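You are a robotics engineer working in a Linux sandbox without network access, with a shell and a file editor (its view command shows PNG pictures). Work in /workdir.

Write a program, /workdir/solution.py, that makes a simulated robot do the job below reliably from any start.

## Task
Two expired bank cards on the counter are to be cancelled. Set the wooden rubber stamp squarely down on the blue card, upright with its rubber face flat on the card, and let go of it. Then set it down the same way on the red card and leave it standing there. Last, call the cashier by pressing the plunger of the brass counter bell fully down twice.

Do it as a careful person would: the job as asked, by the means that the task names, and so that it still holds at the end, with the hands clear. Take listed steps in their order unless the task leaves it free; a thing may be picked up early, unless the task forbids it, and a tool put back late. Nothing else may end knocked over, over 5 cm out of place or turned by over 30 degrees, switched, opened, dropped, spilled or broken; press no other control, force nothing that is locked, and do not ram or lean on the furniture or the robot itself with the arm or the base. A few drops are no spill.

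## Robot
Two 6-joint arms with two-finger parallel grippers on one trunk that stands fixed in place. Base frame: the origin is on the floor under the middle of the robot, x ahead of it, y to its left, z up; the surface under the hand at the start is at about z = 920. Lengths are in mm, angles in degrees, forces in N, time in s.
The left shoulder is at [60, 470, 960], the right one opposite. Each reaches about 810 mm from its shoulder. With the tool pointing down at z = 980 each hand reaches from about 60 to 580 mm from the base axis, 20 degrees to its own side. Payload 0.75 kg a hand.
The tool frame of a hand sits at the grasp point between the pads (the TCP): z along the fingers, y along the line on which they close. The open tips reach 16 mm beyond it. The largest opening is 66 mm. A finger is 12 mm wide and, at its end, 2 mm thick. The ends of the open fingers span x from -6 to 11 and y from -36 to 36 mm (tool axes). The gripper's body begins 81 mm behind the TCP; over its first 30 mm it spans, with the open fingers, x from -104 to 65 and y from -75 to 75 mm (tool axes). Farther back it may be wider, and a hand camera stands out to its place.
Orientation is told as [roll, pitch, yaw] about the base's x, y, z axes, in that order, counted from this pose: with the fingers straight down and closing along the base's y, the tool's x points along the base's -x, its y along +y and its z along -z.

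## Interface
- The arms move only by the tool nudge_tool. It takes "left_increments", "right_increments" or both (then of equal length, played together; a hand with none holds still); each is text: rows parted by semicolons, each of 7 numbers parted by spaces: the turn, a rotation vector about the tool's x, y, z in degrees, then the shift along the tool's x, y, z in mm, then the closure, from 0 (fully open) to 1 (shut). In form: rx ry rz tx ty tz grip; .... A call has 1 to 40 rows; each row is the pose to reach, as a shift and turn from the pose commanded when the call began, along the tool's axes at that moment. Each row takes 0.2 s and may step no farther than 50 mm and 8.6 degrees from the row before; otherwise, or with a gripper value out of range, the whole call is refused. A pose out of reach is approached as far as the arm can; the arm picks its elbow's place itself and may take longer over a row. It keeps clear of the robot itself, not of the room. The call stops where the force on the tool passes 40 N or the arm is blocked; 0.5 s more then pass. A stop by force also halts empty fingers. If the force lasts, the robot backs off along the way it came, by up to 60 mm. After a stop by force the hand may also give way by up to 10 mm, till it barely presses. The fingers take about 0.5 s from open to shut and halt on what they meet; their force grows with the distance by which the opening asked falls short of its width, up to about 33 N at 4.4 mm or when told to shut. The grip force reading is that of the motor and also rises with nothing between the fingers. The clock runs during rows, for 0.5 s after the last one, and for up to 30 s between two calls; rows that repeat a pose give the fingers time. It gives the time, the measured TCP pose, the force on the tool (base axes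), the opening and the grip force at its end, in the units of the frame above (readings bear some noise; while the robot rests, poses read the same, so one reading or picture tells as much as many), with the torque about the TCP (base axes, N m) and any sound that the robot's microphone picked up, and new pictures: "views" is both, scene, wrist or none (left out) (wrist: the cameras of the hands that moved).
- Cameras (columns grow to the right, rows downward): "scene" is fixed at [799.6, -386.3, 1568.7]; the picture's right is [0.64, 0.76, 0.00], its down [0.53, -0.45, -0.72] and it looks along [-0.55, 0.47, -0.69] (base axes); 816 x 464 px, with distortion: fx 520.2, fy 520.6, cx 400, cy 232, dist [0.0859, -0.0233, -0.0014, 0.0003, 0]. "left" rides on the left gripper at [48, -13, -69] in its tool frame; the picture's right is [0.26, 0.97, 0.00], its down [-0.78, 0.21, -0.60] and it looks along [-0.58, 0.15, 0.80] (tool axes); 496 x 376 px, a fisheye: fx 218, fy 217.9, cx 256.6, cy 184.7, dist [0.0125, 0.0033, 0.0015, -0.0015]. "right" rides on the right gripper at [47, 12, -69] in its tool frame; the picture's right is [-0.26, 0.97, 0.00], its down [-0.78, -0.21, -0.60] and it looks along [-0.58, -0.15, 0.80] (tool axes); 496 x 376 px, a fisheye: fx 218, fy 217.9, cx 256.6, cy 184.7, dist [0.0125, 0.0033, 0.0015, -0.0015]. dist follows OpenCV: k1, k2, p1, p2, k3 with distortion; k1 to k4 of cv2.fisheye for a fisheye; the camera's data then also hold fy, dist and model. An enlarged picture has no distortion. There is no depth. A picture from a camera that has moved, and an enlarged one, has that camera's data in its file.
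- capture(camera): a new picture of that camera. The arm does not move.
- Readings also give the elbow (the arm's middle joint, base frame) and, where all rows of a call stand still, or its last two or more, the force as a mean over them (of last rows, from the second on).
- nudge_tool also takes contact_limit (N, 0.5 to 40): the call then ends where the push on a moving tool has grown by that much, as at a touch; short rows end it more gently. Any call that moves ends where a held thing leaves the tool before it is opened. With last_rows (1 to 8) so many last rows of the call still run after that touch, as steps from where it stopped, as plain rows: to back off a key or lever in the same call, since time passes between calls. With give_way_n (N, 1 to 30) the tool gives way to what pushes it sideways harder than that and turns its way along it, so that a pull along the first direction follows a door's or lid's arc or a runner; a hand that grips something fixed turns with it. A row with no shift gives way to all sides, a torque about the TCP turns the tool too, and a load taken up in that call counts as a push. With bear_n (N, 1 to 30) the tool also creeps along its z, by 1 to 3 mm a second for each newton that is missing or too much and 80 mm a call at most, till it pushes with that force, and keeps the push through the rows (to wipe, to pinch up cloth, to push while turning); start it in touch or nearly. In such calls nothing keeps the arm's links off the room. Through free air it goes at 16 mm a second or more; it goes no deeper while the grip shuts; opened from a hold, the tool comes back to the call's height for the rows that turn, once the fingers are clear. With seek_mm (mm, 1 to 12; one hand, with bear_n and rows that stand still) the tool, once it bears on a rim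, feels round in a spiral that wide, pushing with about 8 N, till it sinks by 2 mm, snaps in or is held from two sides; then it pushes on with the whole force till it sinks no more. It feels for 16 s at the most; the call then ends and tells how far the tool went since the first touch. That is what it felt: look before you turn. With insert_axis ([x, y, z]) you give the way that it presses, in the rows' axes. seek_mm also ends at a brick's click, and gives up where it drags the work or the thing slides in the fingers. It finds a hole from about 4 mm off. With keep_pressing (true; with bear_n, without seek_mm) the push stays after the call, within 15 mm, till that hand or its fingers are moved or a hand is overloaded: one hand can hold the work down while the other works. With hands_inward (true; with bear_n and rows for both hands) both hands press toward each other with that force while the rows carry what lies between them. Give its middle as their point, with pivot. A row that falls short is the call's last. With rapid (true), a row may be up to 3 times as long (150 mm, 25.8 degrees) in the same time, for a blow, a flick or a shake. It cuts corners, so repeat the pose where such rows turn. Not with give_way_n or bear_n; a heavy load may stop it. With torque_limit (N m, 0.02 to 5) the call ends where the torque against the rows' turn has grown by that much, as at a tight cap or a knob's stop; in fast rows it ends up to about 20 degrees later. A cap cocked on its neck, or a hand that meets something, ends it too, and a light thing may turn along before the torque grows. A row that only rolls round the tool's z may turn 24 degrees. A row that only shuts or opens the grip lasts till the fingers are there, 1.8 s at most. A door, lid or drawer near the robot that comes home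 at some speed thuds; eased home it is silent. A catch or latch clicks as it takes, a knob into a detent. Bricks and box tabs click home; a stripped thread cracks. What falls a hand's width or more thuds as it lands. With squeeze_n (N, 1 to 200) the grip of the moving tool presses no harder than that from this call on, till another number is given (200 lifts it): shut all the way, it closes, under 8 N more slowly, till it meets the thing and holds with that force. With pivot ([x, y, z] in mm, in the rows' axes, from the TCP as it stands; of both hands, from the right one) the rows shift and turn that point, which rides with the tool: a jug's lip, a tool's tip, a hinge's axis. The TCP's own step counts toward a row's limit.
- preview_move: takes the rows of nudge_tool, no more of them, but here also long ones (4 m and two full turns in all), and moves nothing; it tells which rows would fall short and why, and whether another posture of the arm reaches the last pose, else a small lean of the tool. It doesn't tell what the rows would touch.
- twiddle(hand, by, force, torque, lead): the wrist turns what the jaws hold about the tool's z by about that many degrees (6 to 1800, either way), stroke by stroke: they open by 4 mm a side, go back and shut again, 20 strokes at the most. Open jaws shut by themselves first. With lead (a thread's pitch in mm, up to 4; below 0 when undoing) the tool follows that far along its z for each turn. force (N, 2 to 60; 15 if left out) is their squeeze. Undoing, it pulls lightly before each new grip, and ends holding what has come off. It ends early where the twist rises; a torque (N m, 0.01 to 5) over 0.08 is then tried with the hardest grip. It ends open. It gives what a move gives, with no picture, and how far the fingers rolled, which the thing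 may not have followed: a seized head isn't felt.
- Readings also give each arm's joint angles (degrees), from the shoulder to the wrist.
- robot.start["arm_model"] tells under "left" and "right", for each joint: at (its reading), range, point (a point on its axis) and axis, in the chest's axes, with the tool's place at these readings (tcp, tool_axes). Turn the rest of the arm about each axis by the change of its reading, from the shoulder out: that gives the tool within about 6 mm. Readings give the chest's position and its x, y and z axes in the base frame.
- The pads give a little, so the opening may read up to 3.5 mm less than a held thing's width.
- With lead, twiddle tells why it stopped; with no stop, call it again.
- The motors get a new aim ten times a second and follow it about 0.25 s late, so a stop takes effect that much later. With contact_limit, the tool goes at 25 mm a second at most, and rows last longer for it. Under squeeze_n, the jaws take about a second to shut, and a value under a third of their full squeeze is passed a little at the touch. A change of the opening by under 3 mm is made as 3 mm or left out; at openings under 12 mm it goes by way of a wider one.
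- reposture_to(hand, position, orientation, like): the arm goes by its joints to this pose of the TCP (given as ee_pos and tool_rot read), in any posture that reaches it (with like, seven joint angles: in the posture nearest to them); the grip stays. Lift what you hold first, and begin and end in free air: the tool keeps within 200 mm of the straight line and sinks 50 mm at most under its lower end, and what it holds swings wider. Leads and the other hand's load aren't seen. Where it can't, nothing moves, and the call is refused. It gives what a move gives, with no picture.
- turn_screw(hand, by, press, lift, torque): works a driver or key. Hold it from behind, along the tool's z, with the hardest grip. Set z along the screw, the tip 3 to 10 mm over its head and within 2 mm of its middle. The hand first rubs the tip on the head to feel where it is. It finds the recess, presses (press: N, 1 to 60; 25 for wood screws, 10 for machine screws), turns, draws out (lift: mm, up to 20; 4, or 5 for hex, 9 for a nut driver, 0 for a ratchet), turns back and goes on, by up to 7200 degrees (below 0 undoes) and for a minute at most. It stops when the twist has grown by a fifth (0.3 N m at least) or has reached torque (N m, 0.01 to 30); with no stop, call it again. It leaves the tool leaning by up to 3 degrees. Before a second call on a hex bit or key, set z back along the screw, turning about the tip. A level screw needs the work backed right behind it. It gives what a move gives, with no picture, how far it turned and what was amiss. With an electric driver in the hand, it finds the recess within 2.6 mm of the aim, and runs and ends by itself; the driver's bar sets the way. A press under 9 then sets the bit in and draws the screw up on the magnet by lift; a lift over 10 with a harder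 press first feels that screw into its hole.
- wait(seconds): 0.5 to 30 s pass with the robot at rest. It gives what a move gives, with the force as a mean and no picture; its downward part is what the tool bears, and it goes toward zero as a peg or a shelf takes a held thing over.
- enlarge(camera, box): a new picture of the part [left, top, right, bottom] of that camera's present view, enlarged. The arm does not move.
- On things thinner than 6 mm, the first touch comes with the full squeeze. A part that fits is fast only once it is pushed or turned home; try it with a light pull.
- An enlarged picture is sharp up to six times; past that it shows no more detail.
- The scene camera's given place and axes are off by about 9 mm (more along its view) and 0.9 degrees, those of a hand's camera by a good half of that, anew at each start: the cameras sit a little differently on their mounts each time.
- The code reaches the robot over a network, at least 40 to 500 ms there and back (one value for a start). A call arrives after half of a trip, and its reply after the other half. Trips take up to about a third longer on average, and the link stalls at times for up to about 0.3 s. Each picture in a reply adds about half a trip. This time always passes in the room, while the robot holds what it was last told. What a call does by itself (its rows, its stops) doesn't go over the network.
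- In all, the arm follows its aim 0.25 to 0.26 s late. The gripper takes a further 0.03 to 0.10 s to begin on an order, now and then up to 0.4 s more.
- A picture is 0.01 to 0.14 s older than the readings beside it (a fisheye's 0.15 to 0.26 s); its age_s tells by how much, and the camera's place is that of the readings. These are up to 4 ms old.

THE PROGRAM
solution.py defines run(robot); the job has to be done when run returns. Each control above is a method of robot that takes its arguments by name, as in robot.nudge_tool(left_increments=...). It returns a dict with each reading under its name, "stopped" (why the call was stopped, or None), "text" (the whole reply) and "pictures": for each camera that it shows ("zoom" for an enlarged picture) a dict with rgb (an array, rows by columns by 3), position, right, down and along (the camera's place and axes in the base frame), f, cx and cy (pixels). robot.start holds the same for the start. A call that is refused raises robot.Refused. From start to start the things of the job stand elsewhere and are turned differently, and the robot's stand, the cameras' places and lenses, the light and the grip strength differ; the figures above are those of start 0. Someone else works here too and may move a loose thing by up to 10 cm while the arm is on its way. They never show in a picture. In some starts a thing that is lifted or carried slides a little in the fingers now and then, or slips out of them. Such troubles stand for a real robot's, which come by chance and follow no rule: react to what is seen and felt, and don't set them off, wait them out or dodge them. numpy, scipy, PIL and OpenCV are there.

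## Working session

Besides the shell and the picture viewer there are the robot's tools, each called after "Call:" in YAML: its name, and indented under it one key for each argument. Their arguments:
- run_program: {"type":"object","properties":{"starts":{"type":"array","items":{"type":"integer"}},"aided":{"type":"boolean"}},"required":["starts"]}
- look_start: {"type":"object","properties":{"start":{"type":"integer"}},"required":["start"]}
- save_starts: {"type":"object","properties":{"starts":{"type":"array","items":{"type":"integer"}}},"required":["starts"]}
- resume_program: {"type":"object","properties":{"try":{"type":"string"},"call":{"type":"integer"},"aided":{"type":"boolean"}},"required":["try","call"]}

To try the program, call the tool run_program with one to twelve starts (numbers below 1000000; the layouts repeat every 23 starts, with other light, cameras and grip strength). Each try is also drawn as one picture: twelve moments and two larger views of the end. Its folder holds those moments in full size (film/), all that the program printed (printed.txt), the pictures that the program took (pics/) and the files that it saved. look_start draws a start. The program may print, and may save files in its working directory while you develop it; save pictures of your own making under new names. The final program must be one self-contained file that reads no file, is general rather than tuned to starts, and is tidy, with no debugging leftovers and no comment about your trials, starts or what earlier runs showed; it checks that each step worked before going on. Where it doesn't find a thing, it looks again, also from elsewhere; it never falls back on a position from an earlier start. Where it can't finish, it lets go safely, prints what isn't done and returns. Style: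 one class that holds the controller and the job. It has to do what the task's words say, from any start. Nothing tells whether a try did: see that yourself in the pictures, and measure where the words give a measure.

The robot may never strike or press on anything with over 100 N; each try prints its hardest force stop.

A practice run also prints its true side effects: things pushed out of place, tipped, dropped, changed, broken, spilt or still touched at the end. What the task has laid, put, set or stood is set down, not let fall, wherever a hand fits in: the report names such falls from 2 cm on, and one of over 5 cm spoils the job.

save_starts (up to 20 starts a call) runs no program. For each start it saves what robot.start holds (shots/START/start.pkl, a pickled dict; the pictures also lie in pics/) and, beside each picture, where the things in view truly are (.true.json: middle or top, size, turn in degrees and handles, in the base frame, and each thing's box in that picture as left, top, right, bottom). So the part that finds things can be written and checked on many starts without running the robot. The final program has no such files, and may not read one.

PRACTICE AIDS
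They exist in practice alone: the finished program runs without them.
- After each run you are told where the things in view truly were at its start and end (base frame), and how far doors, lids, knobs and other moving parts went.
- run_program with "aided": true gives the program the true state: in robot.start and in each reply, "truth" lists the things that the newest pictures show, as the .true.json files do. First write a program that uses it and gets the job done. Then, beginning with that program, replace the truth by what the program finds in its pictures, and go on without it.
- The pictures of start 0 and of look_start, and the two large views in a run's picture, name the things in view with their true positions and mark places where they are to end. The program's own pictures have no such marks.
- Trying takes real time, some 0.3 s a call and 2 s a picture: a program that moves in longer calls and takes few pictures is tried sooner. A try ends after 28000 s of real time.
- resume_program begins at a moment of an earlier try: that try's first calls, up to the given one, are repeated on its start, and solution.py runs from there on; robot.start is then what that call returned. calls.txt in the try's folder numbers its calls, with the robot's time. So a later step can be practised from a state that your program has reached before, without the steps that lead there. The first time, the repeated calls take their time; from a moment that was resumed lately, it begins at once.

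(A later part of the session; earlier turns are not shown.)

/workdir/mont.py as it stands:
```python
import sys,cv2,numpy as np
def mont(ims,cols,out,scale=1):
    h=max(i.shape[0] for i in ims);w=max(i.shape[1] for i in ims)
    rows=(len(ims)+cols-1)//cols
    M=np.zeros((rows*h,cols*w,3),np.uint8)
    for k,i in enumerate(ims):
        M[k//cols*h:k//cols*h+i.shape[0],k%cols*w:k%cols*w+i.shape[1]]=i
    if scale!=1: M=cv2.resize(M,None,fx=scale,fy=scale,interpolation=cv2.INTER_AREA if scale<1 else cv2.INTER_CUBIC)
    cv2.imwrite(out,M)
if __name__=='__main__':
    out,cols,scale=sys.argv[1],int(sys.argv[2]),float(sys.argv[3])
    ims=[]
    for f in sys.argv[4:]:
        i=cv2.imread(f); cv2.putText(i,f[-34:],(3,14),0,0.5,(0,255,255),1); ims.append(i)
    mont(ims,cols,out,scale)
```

View /workdir/v/a.png

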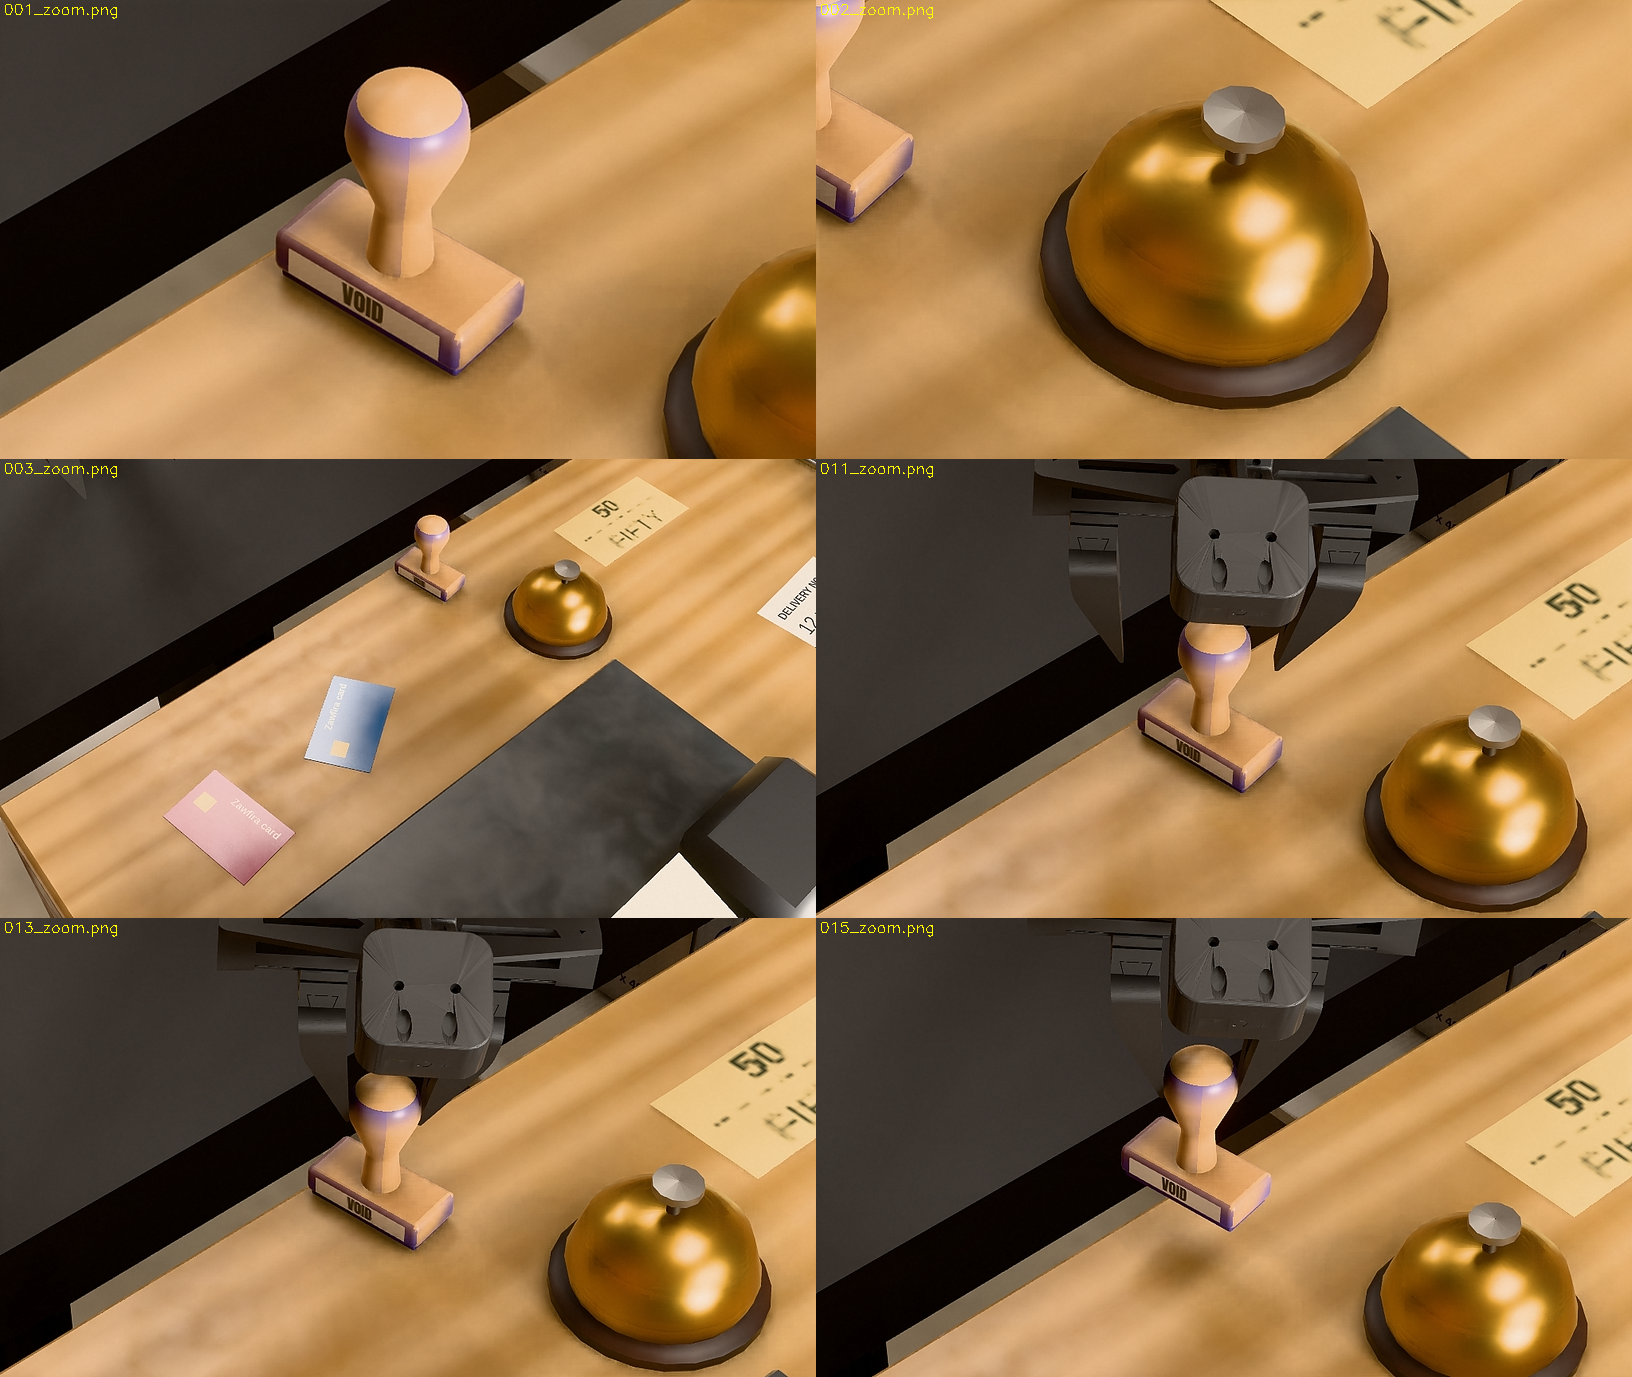

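View /workdir/v/b.png

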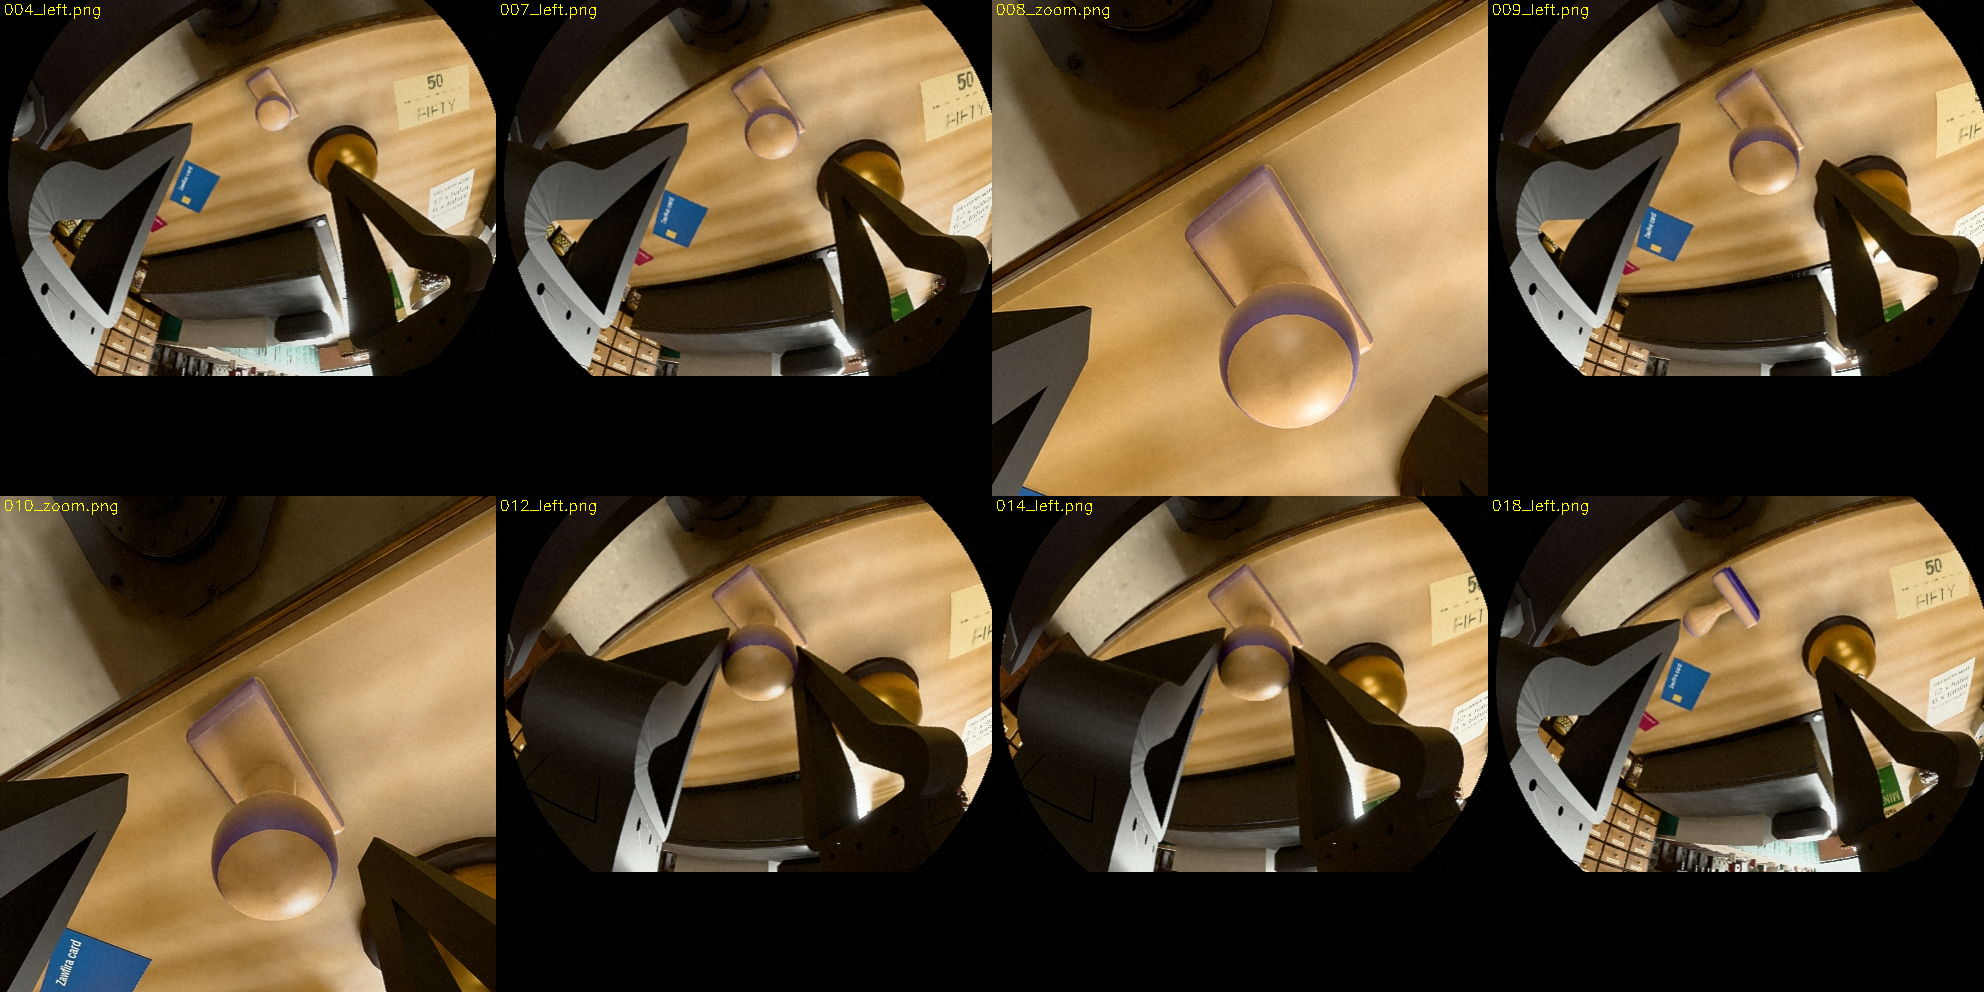

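```bash
cd /workdir; cat > base.py <<'E'
import numpy as np, cv2, pickle
from scipy.spatial.transform import Rotation as Rot
np.set_printoptions(suppress=True,precision=1)
DOWN=np.diag([-1.,1.,-1.])
def rot_of(rpy): return Rot.from_euler('xyz',rpy,degrees=True).as_matrix()@DOWN
def tool_R(az,lean): return rot_of([0,-lean,az])
class Base:
    def __init__(s,robot):
        s.robot=robot; s.last=robot.start; s.log=[('start',robot.start)]; s.grip={'left':0.,'right':0.}
        s.cmd={h:s.pose(h) for h in ('left','right')}
    def rec(s,tag,r):
        if 'left_ee_pos' in r or 'right_ee_pos' in r: s.last={**s.last,**r}
        s.log.append((tag,{**s.last,**r}))
        return r
    def pose(s,h): return np.array(s.last[h+'_ee_pos'],float),rot_of(s.last[h+'_tool_rot'])
    def show(s,h,tag):
        r=s.last; p1,R1=s.pose(h); p,R=s.cmd[h]
        print(tag,h[0],'t',r['time_s'],'pos',p1,'err',(p1-p),Rot.from_matrix(R1@R.T).as_rotvec(degrees=True),'F',r[h+'_contact_force'],'gap',r[h+'_finger_gap'],r['stopped'] or '',[l for l in r['text'].split('\n') if not l.startswith(('left','right','chest','time'))] or '')
    def wait(s,h,t):
        s.rec('wait',s.robot.wait(seconds=t)); s.show(h,'  wait')
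    def move(s,h,p=None,R=None,grip=None,step=30,tag='',hold=0,d=None,**kw):
        p0,R0=s.cmd[h]
        if d is not None: p=p0+np.array(d,float)
        p=p0 if p is None else np.array(p,float); R=R0 if R is None else R
        d=R0.T@(p-p0)
        w=Rot.from_matrix(R0.T@R).as_rotvec(degrees=True)
        if grip is not None: s.grip[h]=grip
        n=int(max(1,np.ceil(np.linalg.norm(d)/step),np.ceil(np.linalg.norm(w)/7)))
        rows=[np.r_[w*k/n,d*k/n,s.grip[h]] for k in list(range(1,n+1))+[n]*hold]
        r=s.robot.nudge_tool(**{h+'_increments':';'.join(' '.join('%.3f'%v for v in x) for x in rows)},**kw)
        s.rec(tag,r); s.cmd[h]=(p,R); s.show(h,tag)
        return r
    def save(s): pickle.dump(s.log,open('log.pkl','wb'))
E
cat base.py > solution.py; cat >> solution.py <<'E'
def run(robot):
    b=Base(robot)
    th={}
    for t in robot.start['truth']: th.setdefault(t['name'],t)
    bell=np.array(th['counter bell']['centre'])
    try:
        print(robot.preview_move(right_increments='0 0 0 0 0 0 0')['text'])
        print(robot.preview_move(right_increments='0 0 0 -500 0 0 0')['text'])
        h='right'
        b.move(h,[400,-130,1060],tool_R(40,10),tag='go',step=20)
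        b.wait(h,.5);b.wait(h,1);b.wait(h,2)
        b.move(h,d=[0,0,-40],step=5,tag='down40')
        b.wait(h,.5);b.wait(h,1);b.wait(h,2)
        for dd in ([2,0,0],[-2,0,0],[0,2,0],[0,0,-2],[0,0,2]):
            for k in range(4): b.move(h,d=dd,tag=str(dd))
            b.wait(h,2)
        b.move(h,[300,-200,1100],tag='go',step=20)
        h='left'
        b.move(h,[bell[0],bell[1],1060],tool_R(-42,10),grip=1,tag='go',step=20,views='both')
        b.move(h,d=[0,0,-50],tag='go',step=8,views='both')
        for k in range(12):
            r=b.move(h,d=[0,0,-2.5],tag='press',views='both')
            print([ (t['now']) for t in r['truth'] if t['name']=='bell plunger'])
        for k in range(6):
            r=b.move(h,d=[0,0,6],tag='up',views='scene')
            print([ (t['now']) for t in r['truth'] if t['name']=='bell plunger'])
    finally: b.save()
E
```

```text
(no output)
```

Call:
run_program:
  starts: [0]
  aided: true

```text
start 0: the program ran to its end; ended at 75 s after 56 calls; force stops 0; side effects: none; picture: runs/004_start0/film.png
truly, at the start (base frame, mm): rubber stamp middle [338.0, 65.0, 959.0], turned 9.0 degrees; bank card middle [416.0, -94.0, 920.0], turned 125.0 degrees; bank card middle [429.0, -223.0, 920.0], turned 10.0 degrees; bell plunger middle [448.0, 120.0, 978.0], slid to -0.0 (shut 0.0, open 7.0); counter bell middle [448.0, 120.0, 944.0], turned 90.0 degrees; fifty banknote middle [400.0, 270.0, 921.0], its own corners [[433.0, 205.0, 920.0], [433.0, 335.0, 920.0], [367.0, 335.0, 920.0], [367.0, 205.0, 921.0]], 100% lying open
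truly, at the end (base frame, mm): rubber stamp middle [338.0, 65.0, 959.0], turned 9.0 degrees; bank card middle [416.0, -94.0, 920.0], turned 125.0 degrees; bank card middle [429.0, -223.0, 920.0], turned 10.0 degrees; bell plunger middle [448.0, 120.0, 978.0], slid to -0.0 (shut 0.0, open 7.0); counter bell middle [448.0, 120.0, 944.0], turned 90.0 degrees; fifty banknote middle [400.0, 270.0, 921.0], its own corners [[433.0, 205.0, 920.0], [433.0, 335.0, 920.0], [367.0, 335.0, 920.0], [367.0, 205.0, 921.0]], 100% lying open; delivery note middle [630.0, 320.0, 920.0], its own corners [[707.0, 273.0, 920.0], [700.0, 378.0, 920.0], [552.0, 367.0, 920.0], [560.0, 263.0, 920.0]], 100% lying open; mint tea box middle [828.0, 150.0, 985.0], turned 98.0 degrees; hibiscus bag middle [808.0, 290.0, 975.0], turned 81.0 degrees
truly, parts that move: bell plunger slides from 0 (shut) to 7 (open) mm: -0 at the start, -0 to 7 on the way, -0 at the end; till cash key slides from 0 (shut) to 4 (open) mm: -0 at the start, -0 to -0 on the way, -0 at the end
 r t 48.4 pos [ 399.6 -123.3 1020. ] err [-0.4 -1.3  0. ] [ 0.2  0.  -0.1] F [-11.6, -12.1, -5.2] gap 65.9  
go r t 50.7 pos [ 304.6 -198.1 1095.5] err [ 4.6  1.9 -4.5] [-0.2  0.4 -0.2] F [11.4, 11.2, 5.9] gap 65.9  
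go l t 53.5 pos [ 445.3  120.6 1061.6] err [-2.7  0.6  1.6] [-0.4  0.  -0.1] F [-11.8, 9.3, -4.4] gap 0.0  
go l t 55.8 pos [ 448.2  119.3 1008.4] err [ 0.2 -0.7 -1.6] [ 0.   0.5 -0.1] F [10.3, -8.4, 6.0] gap 0.0  
press l t 56.9 pos [ 448.4  119.  1005.2] err [ 0.4 -1.  -2.3] [-0.   0.4 -0.1] F [10.2, -9.0, 6.5] gap 0.0  
[-0.0]
press l t 58.0 pos [ 448.9  118.6 1005. ] err [ 0.9 -1.4  0. ] [-0.1  0.3 -0.1] F [6.6, -5.6, 5.1] gap 0.0  
[-0.0]
press l t 59.0 pos [ 448.7  118.6 1000.5] err [ 0.7 -1.4 -2. ] [-0.1  0.3 -0.1] F [8.4, -9.3, 4.8] gap 0.0  
[-0.0]
press l t 60.2 pos [448.7 119.  998.4] err [ 0.7 -1.  -1.6] [-0.   0.4  0. ] F [9.2, -8.5, 5.8] gap 0.0  
[0.3]
press l t 61.2 pos [448.8 118.9 995.6] err [ 0.8 -1.1 -1.9] [-0.1  0.3 -0.1] F [9.5, -10.2, 7.4] gap 0.0  
[2.9]
press l t 62.3 pos [448.8 118.9 991.9] err [ 0.8 -1.1 -3.1] [-0.2  0.3 -0.1] F [14.2, -13.8, 8.5] gap 0.0  ['heard: click']
[6.5]
press l t 63.4 pos [448.8 118.9 991.4] err [ 0.8 -1.1 -1.1] [-0.2  0.3 -0.1] F [11.3, -11.0, 9.4] gap 0.0  
[6.9]
press l t 64.5 pos [449.2 118.8 991.3] err [ 1.2 -1.2  1.3] [-0.3  0.1 -0.1] F [12.9, -11.9, 12.5] gap 0.0  
[7.0]
press l t 65.6 pos [449.2 118.9 991.3] err [ 1.2 -1.1  3.8] [-0.5 -0.1 -0.1] F [11.6, -10.9, 13.3] gap 0.0  
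[7.0]
press l t 66.6 pos [449.2 118.9 991.3] err [ 1.2 -1.1  6.3] [-0.6 -0.2 -0.1] F [10.0, -9.4, 14.3] gap 0.0  
[7.0]
press l t 67.7 pos [449.1 118.9 991.2] err [ 1.1 -1.1  8.7] [-0.8 -0.5 -0.1] F [9.4, -8.9, 15.2] gap 0.0  
[7.0]
press l t 68.8 pos [449.1 118.9 991.2] err [ 1.1 -1.1 11.2] [-0.9 -0.5 -0.1] F [10.3, -8.8, 16.0] gap 0.0  
[7.0]
up l t 69.8 pos [449.1 118.9 991.3] err [ 1.1 -1.1  5.3] [-0.9 -0.5 -0.1] F [-0.1, -0.3, 5.1] gap 0.0  
[7.0]
up l t 70.8 pos [448.1 119.5 994.5] err [ 0.1 -0.5  2.5] [-0.7 -0.3 -0.1] F [-10.7, 9.6, -3.2] gap 0.0  
[4.2]
up l t 71.8 pos [446.8 120.6 996. ] err [-1.2  0.6 -2. ] [-0.4  0.  -0.1] F [-9.2, 9.0, -4.1] gap 0.0  
[2.5]
up l t 72.8 pos [ 446.7  120.5 1002.5] err [-1.3  0.5 -1.5] [-0.3  0.1 -0.1] F [-13.1, 11.8, -7.0] gap 0.0  
[-0.0]
up l t 73.8 pos [ 446.8  120.3 1009.4] err [-1.2  0.3 -0.6] [-0.3  0.1 -0.1] F [-13.3, 12.3, -7.8] gap 0.0  
[-0.0]
up l t 74.8 pos [ 446.4  120.9 1014.2] err [-1.6  0.9 -1.8] [-0.2  0.3 -0.1] F [-12.7, 11.2, -7.8] gap 0.0  
[-0.0]
```

```bash
cd /workdir; cat $(ls -d runs/* | tail -1)/printed.txt
```

```text
every row is in reach
right hand would fall short: row 1 (row 1: joint 5 at its end (1 is at the shoulder); short by 411.0 mm and 0.0 degrees; no clear posture reaches the last pose from here)
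go r t 2.9 pos [ 398.6 -131.  1063.4] err [-1.4 -1.   3.4] [-0.3  0.4 -0.2] F [-12.4, -12.4, -5.9] gap 65.9  
  wait r t 4.1 pos [ 399.  -130.8 1062.9] err [-1.  -0.8  2.9] [-0.3  0.3 -0.1] F [-12.1, -11.0, -4.6] gap 65.9  
  wait r t 5.8 pos [ 399.  -130.8 1062.9] err [-1.  -0.8  2.9] [-0.3  0.3 -0.1] F [-12.1, -10.8, -6.3] gap 65.9  
  wait r t 8.5 pos [ 399.  -130.8 1063. ] err [-1.  -0.8  3. ] [-0.3  0.3 -0.1] F [-12.2, -11.1, -5.0] gap 65.9  
down40 r t 11.0 pos [ 400.5 -129.6 1018.1] err [ 0.5  0.4 -1.9] [-0.3  0.3  0. ] F [6.3, 8.5, 4.9] gap 65.9  
  wait r t 12.2 pos [ 400.5 -129.6 1017.9] err [ 0.5  0.4 -2.1] [-0.3  0.3  0. ] F [7.0, 8.2, 6.2] gap 65.9  
  wait r t 13.9 pos [ 400.5 -129.6 1017.9] err [ 0.5  0.4 -2.1] [-0.3  0.3  0. ] F [7.4, 8.1, 5.1] gap 65.9  
  wait r t 16.6 pos [ 400.5 -129.6 1017.9] err [ 0.5  0.4 -2.1] [-0.3  0.3  0. ] F [5.8, 7.6, 5.6] gap 65.9  
[2, 0, 0] r t 17.6 pos [ 401.6 -130.7 1018. ] err [-0.4 -0.7 -2. ] [-0.2  0.2 -0.2] F [-6.9, -6.1, -3.4] gap 65.9  
[2, 0, 0] r t 18.5 pos [ 402.6 -131.1 1018.9] err [-1.4 -1.1 -1.1] [-0.1  0.2 -0.2] F [-10.5, -10.2, -5.5] gap 65.9  
[2, 0, 0] r t 19.4 pos [ 405.1 -131.2 1021.7] err [-0.9 -1.2  1.7] [ 0.2 -0.1 -0.2] F [-12.6, -12.1, -7.1] gap 65.9  
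[2, 0, 0] r t 20.3 pos [ 407.1 -131.6 1023.6] err [-0.9 -1.6  3.6] [ 0.3 -0.2 -0.2] F [-12.8, -11.9, -7.0] gap 65.9  
  wait r t 23.0 pos [ 407.1 -131.6 1023.8] err [-0.9 -1.6  3.8] [ 0.3 -0.2 -0.2] F [-12.3, -10.9, -5.3] gap 65.9  
[-2, 0, 0] r t 23.9 pos [ 407.1 -131.6 1023.8] err [ 1.1 -1.6  3.8] [ 0.3 -0.2 -0.2] F [1.8, 2.4, 3.8] gap 65.9  
[-2, 0, 0] r t 25.0 pos [ 405.5 -131.1 1022. ] err [ 1.5 -1.1  2. ] [ 0.1 -0.  -0.2] F [6.4, 5.8, 5.4] gap 65.9  
[-2, 0, 0] r t 25.9 pos [ 403.5 -131.2 1019.4] err [ 1.5 -1.2 -0.6] [-0.1  0.3 -0.2] F [7.2, 6.3, 4.6] gap 65.9  
[-2, 0, 0] r t 26.8 pos [ 401.9 -131.  1017.5] err [ 1.9 -1.  -2.5] [-0.3  0.5 -0.2] F [9.4, 8.4, 5.9] gap 65.9  
  wait r t 29.5 pos [ 401.9 -131.  1017.5] err [ 1.9 -1.  -2.5] [-0.3  0.5 -0.2] F [9.3, 8.0, 6.1] gap 65.9  
[0, 2, 0] r t 30.3 pos [ 400.6 -129.8 1017.5] err [ 0.6 -1.8 -2.5] [-0.2  0.6 -0.1] F [2.9, 1.1, 0.9] gap 65.9  
[0, 2, 0] r t 31.2 pos [ 400.  -129.1 1017.4] err [ 0.  -3.1 -2.6] [-0.2  0.6 -0.1] F [-6.5, -9.8, -5.1] gap 65.9  
[0, 2, 0] r t 32.1 pos [ 399.9 -126.1 1020.9] err [-0.1 -2.1  0.9] [ 0.2  0.1 -0.1] F [-10.4, -12.3, -6.4] gap 65.9  
[0, 2, 0] r t 33.1 pos [ 399.6 -124.7 1022.8] err [-0.4 -2.7  2.8] [ 0.3 -0.1 -0.1] F [-12.3, -13.5, -6.5] gap 65.9  
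  wait r t 35.7 pos [ 399.6 -124.7 1022.8] err [-0.4 -2.7  2.8] [ 0.3 -0.1 -0.1] F [-12.4, -13.3, -7.4] gap 65.9  
[0, 0, -2] r t 36.6 pos [ 400.1 -124.2 1022. ] err [ 0.1 -2.2  4. ] [ 0.3 -0.  -0.1] F [-7.6, -9.1, -1.4] gap 65.9  
[0, 0, -2] r t 37.5 pos [ 400.5 -123.7 1021.5] err [ 0.5 -1.7  5.5] [ 0.3 -0.1 -0.1] F [-4.0, -4.2, 2.3] gap 65.9  
[0, 0, -2] r t 38.4 pos [ 401.6 -122.8 1020.8] err [ 1.6 -0.8  6.8] [ 0.6 -0.3 -0. ] F [2.2, 1.0, 6.5] gap 65.9  
[0, 0, -2] r t 39.3 pos [ 400.9 -122.  1019. ] err [0.9 0.  7. ] [ 0.7 -0.3 -0. ] F [2.6, 0.6, 7.7] gap 65.9  
  wait r t 42.0 pos [ 400.9 -121.9 1018.7] err [0.9 0.1 6.7] [ 0.7 -0.3 -0. ] F [2.2, 0.9, 6.7] gap 65.9  
[0, 0, 2] r t 42.9 pos [ 400.9 -122.  1018.6] err [0.9 0.  4.6] [ 0.7 -0.3 -0. ] F [0.0, -0.4, 3.3] gap 65.9  
[0, 0, 2] r t 44.0 pos [ 400.4 -122.4 1018.5] err [ 0.4 -0.4  2.5] [ 0.5 -0.2 -0. ] F [-5.7, -6.4, -2.6] gap 65.9  
[0, 0, 2] r t 44.8 pos [ 399.9 -122.9 1018.4] err [-0.1 -0.9  0.4] [ 0.3 -0.  -0.1] F [-10.4, -10.5, -5.7] gap 65.9  
[0, 0, 2] r t 45.7 pos [ 399.7 -123.3 1019.9] err [-0.3 -1.3 -0.1] [ 0.3 -0.  -0.1] F [-11.1, -12.2, -7.1] gap 65.9  
  wait r t 48.4 pos [ 399.6 -123.3 1020. ] err [-0.4 -1.3  0. ] [ 0.2  0.  -0.1] F [-11.6, -12.1, -5.2] gap 65.9  
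go r t 50.7 pos [ 304.6 -198.1 1095.5] err [ 4.6  1.9 -4.5] [-0.2  0.4 -0.2] F [11.4, 11.2, 5.9] gap 65.9  
go l t 53.5 pos [ 445.3  120.6 1061.6] err [-2.7  0.6  1.6] [-0.4  0.  -0.1] F [-11.8, 9.3, -4.4] gap 0.0  
go l t 55.8 pos [ 448.2  119.3 1008.4] err [ 0.2 -0.7 -1.6] [ 0.   0.5 -0.1] F [10.3, -8.4, 6.0] gap 0.0  
press l t 56.9 pos [ 448.4  119.  1005.2] err [ 0.4 -1.  -2.3] [-0.   0.4 -0.1] F [10.2, -9.0, 6.5] gap 0.0  
[-0.0]
press l t 58.0 pos [ 448.9  118.6 1005. ] err [ 0.9 -1.4  0. ] [-0.1  0.3 -0.1] F [6.6, -5.6, 5.1] gap 0.0  
[-0.0]
press l t 59.0 pos [ 448.7  118.6 1000.5] err [ 0.7 -1.4 -2. ] [-0.1  0.3 -0.1] F [8.4, -9.3, 4.8] gap 0.0  
[-0.0]
press l t 60.2 pos [448.7 119.  998.4] err [ 0.7 -1.  -1.6] [-0.   0.4  0. ] F [9.2, -8.5, 5.8] gap 0.0  
[0.3]
press l t 61.2 pos [448.8 118.9 995.6] err [ 0.8 -1.1 -1.9] [-0.1  0.3 -0.1] F [9.5, -10.2, 7.4] gap 0.0  
[2.9]
press l t 62.3 pos [448.8 118.9 991.9] err [ 0.8 -1.1 -3.1] [-0.2  0.3 -0.1] F [14.2, -13.8, 8.5] gap 0.0  ['heard: click']
[6.5]
press l t 63.4 pos [448.8 118.9 991.4] err [ 0.8 -1.1 -1.1] [-0.2  0.3 -0.1] F [11.3, -11.0, 9.4] gap 0.0  
[6.9]
press l t 64.5 pos [449.2 118.8 991.3] err [ 1.2 -1.2  1.3] [-0.3  0.1 -0.1] F [12.9, -11.9, 12.5] gap 0.0  
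[7.0]
press l t 65.6 pos [449.2 118.9 991.3] err [ 1.2 -1.1  3.8] [-0.5 -0.1 -0.1] F [11.6, -10.9, 13.3] gap 0.0  
[7.0]
press l t 66.6 pos [449.2 118.9 991.3] err [ 1.2 -1.1  6.3] [-0.6 -0.2 -0.1] F [10.0, -9.4, 14.3] gap 0.0  
[7.0]
press l t 67.7 pos [449.1 118.9 991.2] err [ 1.1 -1.1  8.7] [-0.8 -0.5 -0.1] F [9.4, -8.9, 15.2] gap 0.0  
[7.0]
press l t 68.8 pos [449.1 118.9 991.2] err [ 1.1 -1.1 11.2] [-0.9 -0.5 -0.1] F [10.3, -8.8, 16.0] gap 0.0  
[7.0]
up l t 69.8 pos [449.1 118.9 991.3] err [ 1.1 -1.1  5.3] [-0.9 -0.5 -0.1] F [-0.1, -0.3, 5.1] gap 0.0  
[7.0]
up l t 70.8 pos [448.1 119.5 994.5] err [ 0.1 -0.5  2.5] [-0.7 -0.3 -0.1] F [-10.7, 9.6, -3.2] gap 0.0  
[4.2]
up l t 71.8 pos [446.8 120.6 996. ] err [-1.2  0.6 -2. ] [-0.4  0.  -0.1] F [-9.2, 9.0, -4.1] gap 0.0  
[2.5]
up l t 72.8 pos [ 446.7  120.5 1002.5] err [-1.3  0.5 -1.5] [-0.3  0.1 -0.1] F [-13.1, 11.8, -7.0] gap 0.0  
[-0.0]
up l t 73.8 pos [ 446.8  120.3 1009.4] err [-1.2  0.3 -0.6] [-0.3  0.1 -0.1] F [-13.3, 12.3, -7.8] gap 0.0  
[-0.0]
up l t 74.8 pos [ 446.4  120.9 1014.2] err [-1.6  0.9 -1.8] [-0.2  0.3 -0.1] F [-12.7, 11.2, -7.8] gap 0.0  
[-0.0]
```

```bash
cd /workdir; cat > an1.py <<'E'
from base import *
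import json
np.set_printoptions(precision=2)
def ik(S,p,R):
    v=p-199.7*R[:,2]-S; az=np.arctan2(v[1],v[0]); d=np.linalg.norm(v); L1,L2=305.8,300.
    bend=np.pi-np.arccos((L1**2+L2**2-d*d)/(2*L1*L2)); up=np.arcsin(v[2]/d)+np.arccos((L1**2+d*d-L2**2)/(2*L1*d))
    F=Rot.from_euler('ZY',[az,bend-up]).as_matrix(); G=np.c_[R[:,2],R[:,1],-R[:,0]]
    return np.degrees(np.r_[az,up,bend,Rot.from_matrix(F.T@G).as_euler('XYX')])
log=pickle.load(open('runs/004_start0/log.pkl','rb'))
S=np.array([60,-470,960.])
st=log[0][1]; p0=np.array(st['right_ee_pos']);R0=rot_of(st['right_tool_rot'])
# true command = nominal start * relative
def cmd(p,R): return p0+DOWN@R0.T@(p-p0), DOWN@R0.T@R
p=np.array([400,-130,1060.]);R=tool_R(40,10)
prev=None
for tag,r in log[1:34]:
    if tag=='down40': p=p+[0,0,-40]
    elif tag[0]=='[': p=p+json.loads(tag)
    elif tag=='wait': continue
    qc=ik(S,*cmd(p,R)); qm=ik(S,np.array(r['right_ee_pos']),rot_of(r['right_tool_rot']))
    print(tag,'dq',None if prev is None else qc-prev,'lag',qc-qm); prev=qc
print(qm,r['right_joint angles'])
# furniture
def ray(i,u,v):
    c=pickle.load(open(f'shots/{i}/start.pkl','rb'))['pictures']['scene']
    K=np.array([[c['f'],0,c['cx']],[0,c['fy'],c['cy']],[0,0,1]])
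    x,y=cv2.undistortPoints(np.array([[[u,v]]],float),K,c['dist'])[0,0]
    d=c['along']+x*c['right']+y*c['down']
    t=[t for t in json.load(open(f'shots/{i}/pics/000_scene.true.json'))['things'] if 'fifty' in t['name']][0]['centre']
    return c['position']-[t[0],t[1],920],d/np.linalg.norm(d)
def tri(obs):
    A=np.zeros((3,3));b=np.zeros(3)
    for o in obs:
        p,d=ray(*o);M=np.eye(3)-np.outer(d,d);A+=M;b+=M@p
    return np.linalg.solve(A,b)
print('drawer top corner rel. note',tri([(0,540,291),(1,533,298),(3,517,264),(12,(1593-1306)/.8,(710-371)/.8),(15,(1588-1306)/.8,(1076-742)/.8),(20,(1040-653)/.8,(697-371)/.8)]))
print('counter corner',tri([(0,201,371),(1,198,447),(3,226,408),(11,(876-653)/.8,(520-371)/.8),(16,255/.8,143/.8)]))
print('pole foot',tri([(0,697,77),(1,618,58),(2,1513-816,100),(6,1435-816,1043-928),(21,(1405-1306)/.8,(443-371)/.8)]))
for i in range(40):
    s=pickle.load(open(f'shots/{i}/start.pkl','rb'))
    if s['left_ee_pos'][1]>200 or s['right_ee_pos'][1]<-250: print(i,i%23,s['left_ee_pos'],s['left_tool_rot'],s['right_ee_pos'],s['right_tool_rot'])
E
python3 an1.py
```

```text
go dq None lag [-0.05  0.27  0.98 -0.03 -1.77 -0.12]
down40 dq [-0.    0.17  7.91 -0.02 -7.73  0.13] lag [ 0.01  0.54  0.35 -0.06 -0.77  0.13]
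[2, 0, 0] dq [-0.18 -0.29 -0.44  0.03  0.14 -0.19] lag [ 0.01  0.18 -0.23 -0.02 -0.46 -0.09]
[2, 0, 0] dq [-0.18 -0.3  -0.45  0.03  0.15 -0.19] lag [-0.01 -0.12 -0.51 -0.1  -0.36 -0.08]
[2, 0, 0] dq [-0.18 -0.3  -0.45  0.03  0.15 -0.19] lag [ 0.03 -0.36 -0.39 -0.07 -0.33 -0.04]
[2, 0, 0] dq [-0.18 -0.3  -0.45  0.03  0.15 -0.19] lag [ 0.06 -0.51 -0.26 -0.07 -0.5  -0.01]
[-2, 0, 0] dq [ 0.18  0.3   0.45 -0.03 -0.15  0.19] lag [ 0.24 -0.21  0.23 -0.1  -0.69  0.18]
[-2, 0, 0] dq [ 0.18  0.3   0.45 -0.03 -0.15  0.19] lag [ 0.24  0.08  0.34 -0.12 -0.72  0.18]
[-2, 0, 0] dq [ 0.18  0.3   0.45 -0.03 -0.15  0.19] lag [ 0.27  0.37  0.32 -0.16 -0.81  0.21]
[-2, 0, 0] dq [ 0.18  0.29  0.44 -0.03 -0.14  0.19] lag [ 0.3   0.68  0.46 -0.2  -0.93  0.24]
[0, 2, 0] dq [ 0.18 -0.3  -0.45 -0.03  0.15  0.18] lag [ 0.31  0.36 -0.02 -0.32 -0.76  0.37]
[0, 2, 0] dq [ 0.18 -0.3  -0.45 -0.03  0.15  0.18] lag [ 0.37  0.08 -0.46 -0.34 -0.6   0.43]
[0, 2, 0] dq [ 0.18 -0.3  -0.46 -0.03  0.16  0.18] lag [ 0.24 -0.25 -0.35 -0.26 -0.44  0.3 ]
[0, 2, 0] dq [ 0.18 -0.31 -0.46 -0.03  0.16  0.18] lag [ 0.25 -0.61 -0.57 -0.23 -0.28  0.31]
[0, 0, -2] dq [-0.   -0.02  0.36 -0.   -0.37  0.01] lag [ 0.26 -0.4  -0.02 -0.24 -0.73  0.32]
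[0, 0, -2] dq [-0.   -0.02  0.35 -0.   -0.37  0.01] lag [ 0.25 -0.36  0.33 -0.23 -0.92  0.31]
[0, 0, -2] dq [-0.   -0.02  0.35 -0.   -0.37  0.01] lag [ 0.3  -0.3   0.63 -0.31 -0.86  0.39]
[0, 0, -2] dq [-0.   -0.03  0.34 -0.   -0.37  0.01] lag [ 0.16 -0.36  0.55 -0.27 -0.75  0.24]
[0, 0, 2] dq [ 0.    0.03 -0.34  0.    0.37 -0.01] lag [ 0.16 -0.33  0.14 -0.27 -0.31  0.23]
[0, 0, 2] dq [ 0.    0.02 -0.35  0.    0.37 -0.01] lag [ 0.16 -0.3  -0.19 -0.29 -0.14  0.23]
[0, 0, 2] dq [ 0.    0.02 -0.35  0.    0.37 -0.01] lag [ 0.12 -0.21 -0.42 -0.22 -0.14  0.17]
[0, 0, 2] dq [ 0.    0.02 -0.36  0.    0.37 -0.01] lag [ 0.14 -0.29 -0.64 -0.22  0.    0.19]
[45.94 60.56 62.45 -0.89 77.95  6.13] [46.0, 18.3, 0.0, 73.6, -0.9, 78.1, 6.1]
drawer top corner rel. note [ 151.44 -220.75  100.68]
counter corner [-108.99 -612.71   -5.09]
pole foot [-17.4  526.21  78.42]
4 4 [284.7, 551.3, 1037.3] [-0.1, 0.3, 0.1] [289.5, -302.7, 1141.8] [-0.4, 0.4, 0.1]
13 13 [298.6, 470.0, 1036.4] [0.1, 0.5, 0.0] [282.9, -213.4, 1141.3] [-0.4, 0.5, -0.1]
17 17 [292.8, 410.5, 1157.6] [0.2, 0.3, 0.1] [312.7, -168.0, 1141.2] [-0.4, 0.5, 0.2]
19 19 [285.0, 551.0, 1037.1] [-0.2, 0.4, 0.1] [289.8, -204.4, 1141.5] [-0.5, 0.4, 0.0]
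22 22 [293.1, 411.3, 1157.8] [0.0, 0.4, -0.1] [281.7, -215.5, 1141.6] [-0.5, 0.4, 0.0]
27 4 [284.5, 551.1, 1037.0] [-0.2, 0.4, 0.1] [312.5, -278.7, 1141.6] [-0.4, 0.3, 0.2]
31 8 [303.2, 183.2, 1141.7] [0.4, 0.4, -0.1] [300.3, -470.1, 1157.4] [-0.2, 0.5, -0.1]
35 12 [292.7, 411.7, 1157.2] [0.2, 0.5, 0.0] [257.8, -133.9, 1141.2] [-0.6, 0.2, 0.1]
36 13 [298.6, 469.8, 1036.5] [0.1, 0.5, 0.0] [268.8, -230.5, 1175.1] [-0.3, 0.4, 0.0]
```

```bash
cd /workdir; cat > an2.py <<'E'
from base import *
from scipy.optimize import least_squares
from mont import mont
log=pickle.load(open('runs/003_start0/log.pkl','rb'))
def proj(c,P):
    q=(P-c['position'])@np.c_[c['right'],c['down'],c['along']]
    return q[...,:2]/q[...,2:]*c['f']+[c['cx'],c['cy']]
# side view resampled onto the vertical plane through the axis facing the camera
ims=[]
for k,box in ((1,(260,50,540,390)),(2,(210,70,590,420))):
    c=log[k][1]['pictures']['zoom']; im=c['rgb'][box[1]:box[3],box[0]:box[2],::-1]
    im=cv2.resize(im,None,fx=2.5,fy=2.5,interpolation=cv2.INTER_CUBIC)
    ims.append(im)
mont(ims,2,'v/a.png')
ims=[]
l2=pickle.load(open('runs/004_start0/log.pkl','rb'))
ims=[r['pictures']['left']['rgb'][...,::-1] for t,r in l2 if 'left' in r.get('pictures',{})]
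mont([ims[1],ims[2],ims[9]],3,'v/b.png')
E
python3 an2.py
```

```text
(no output)
```

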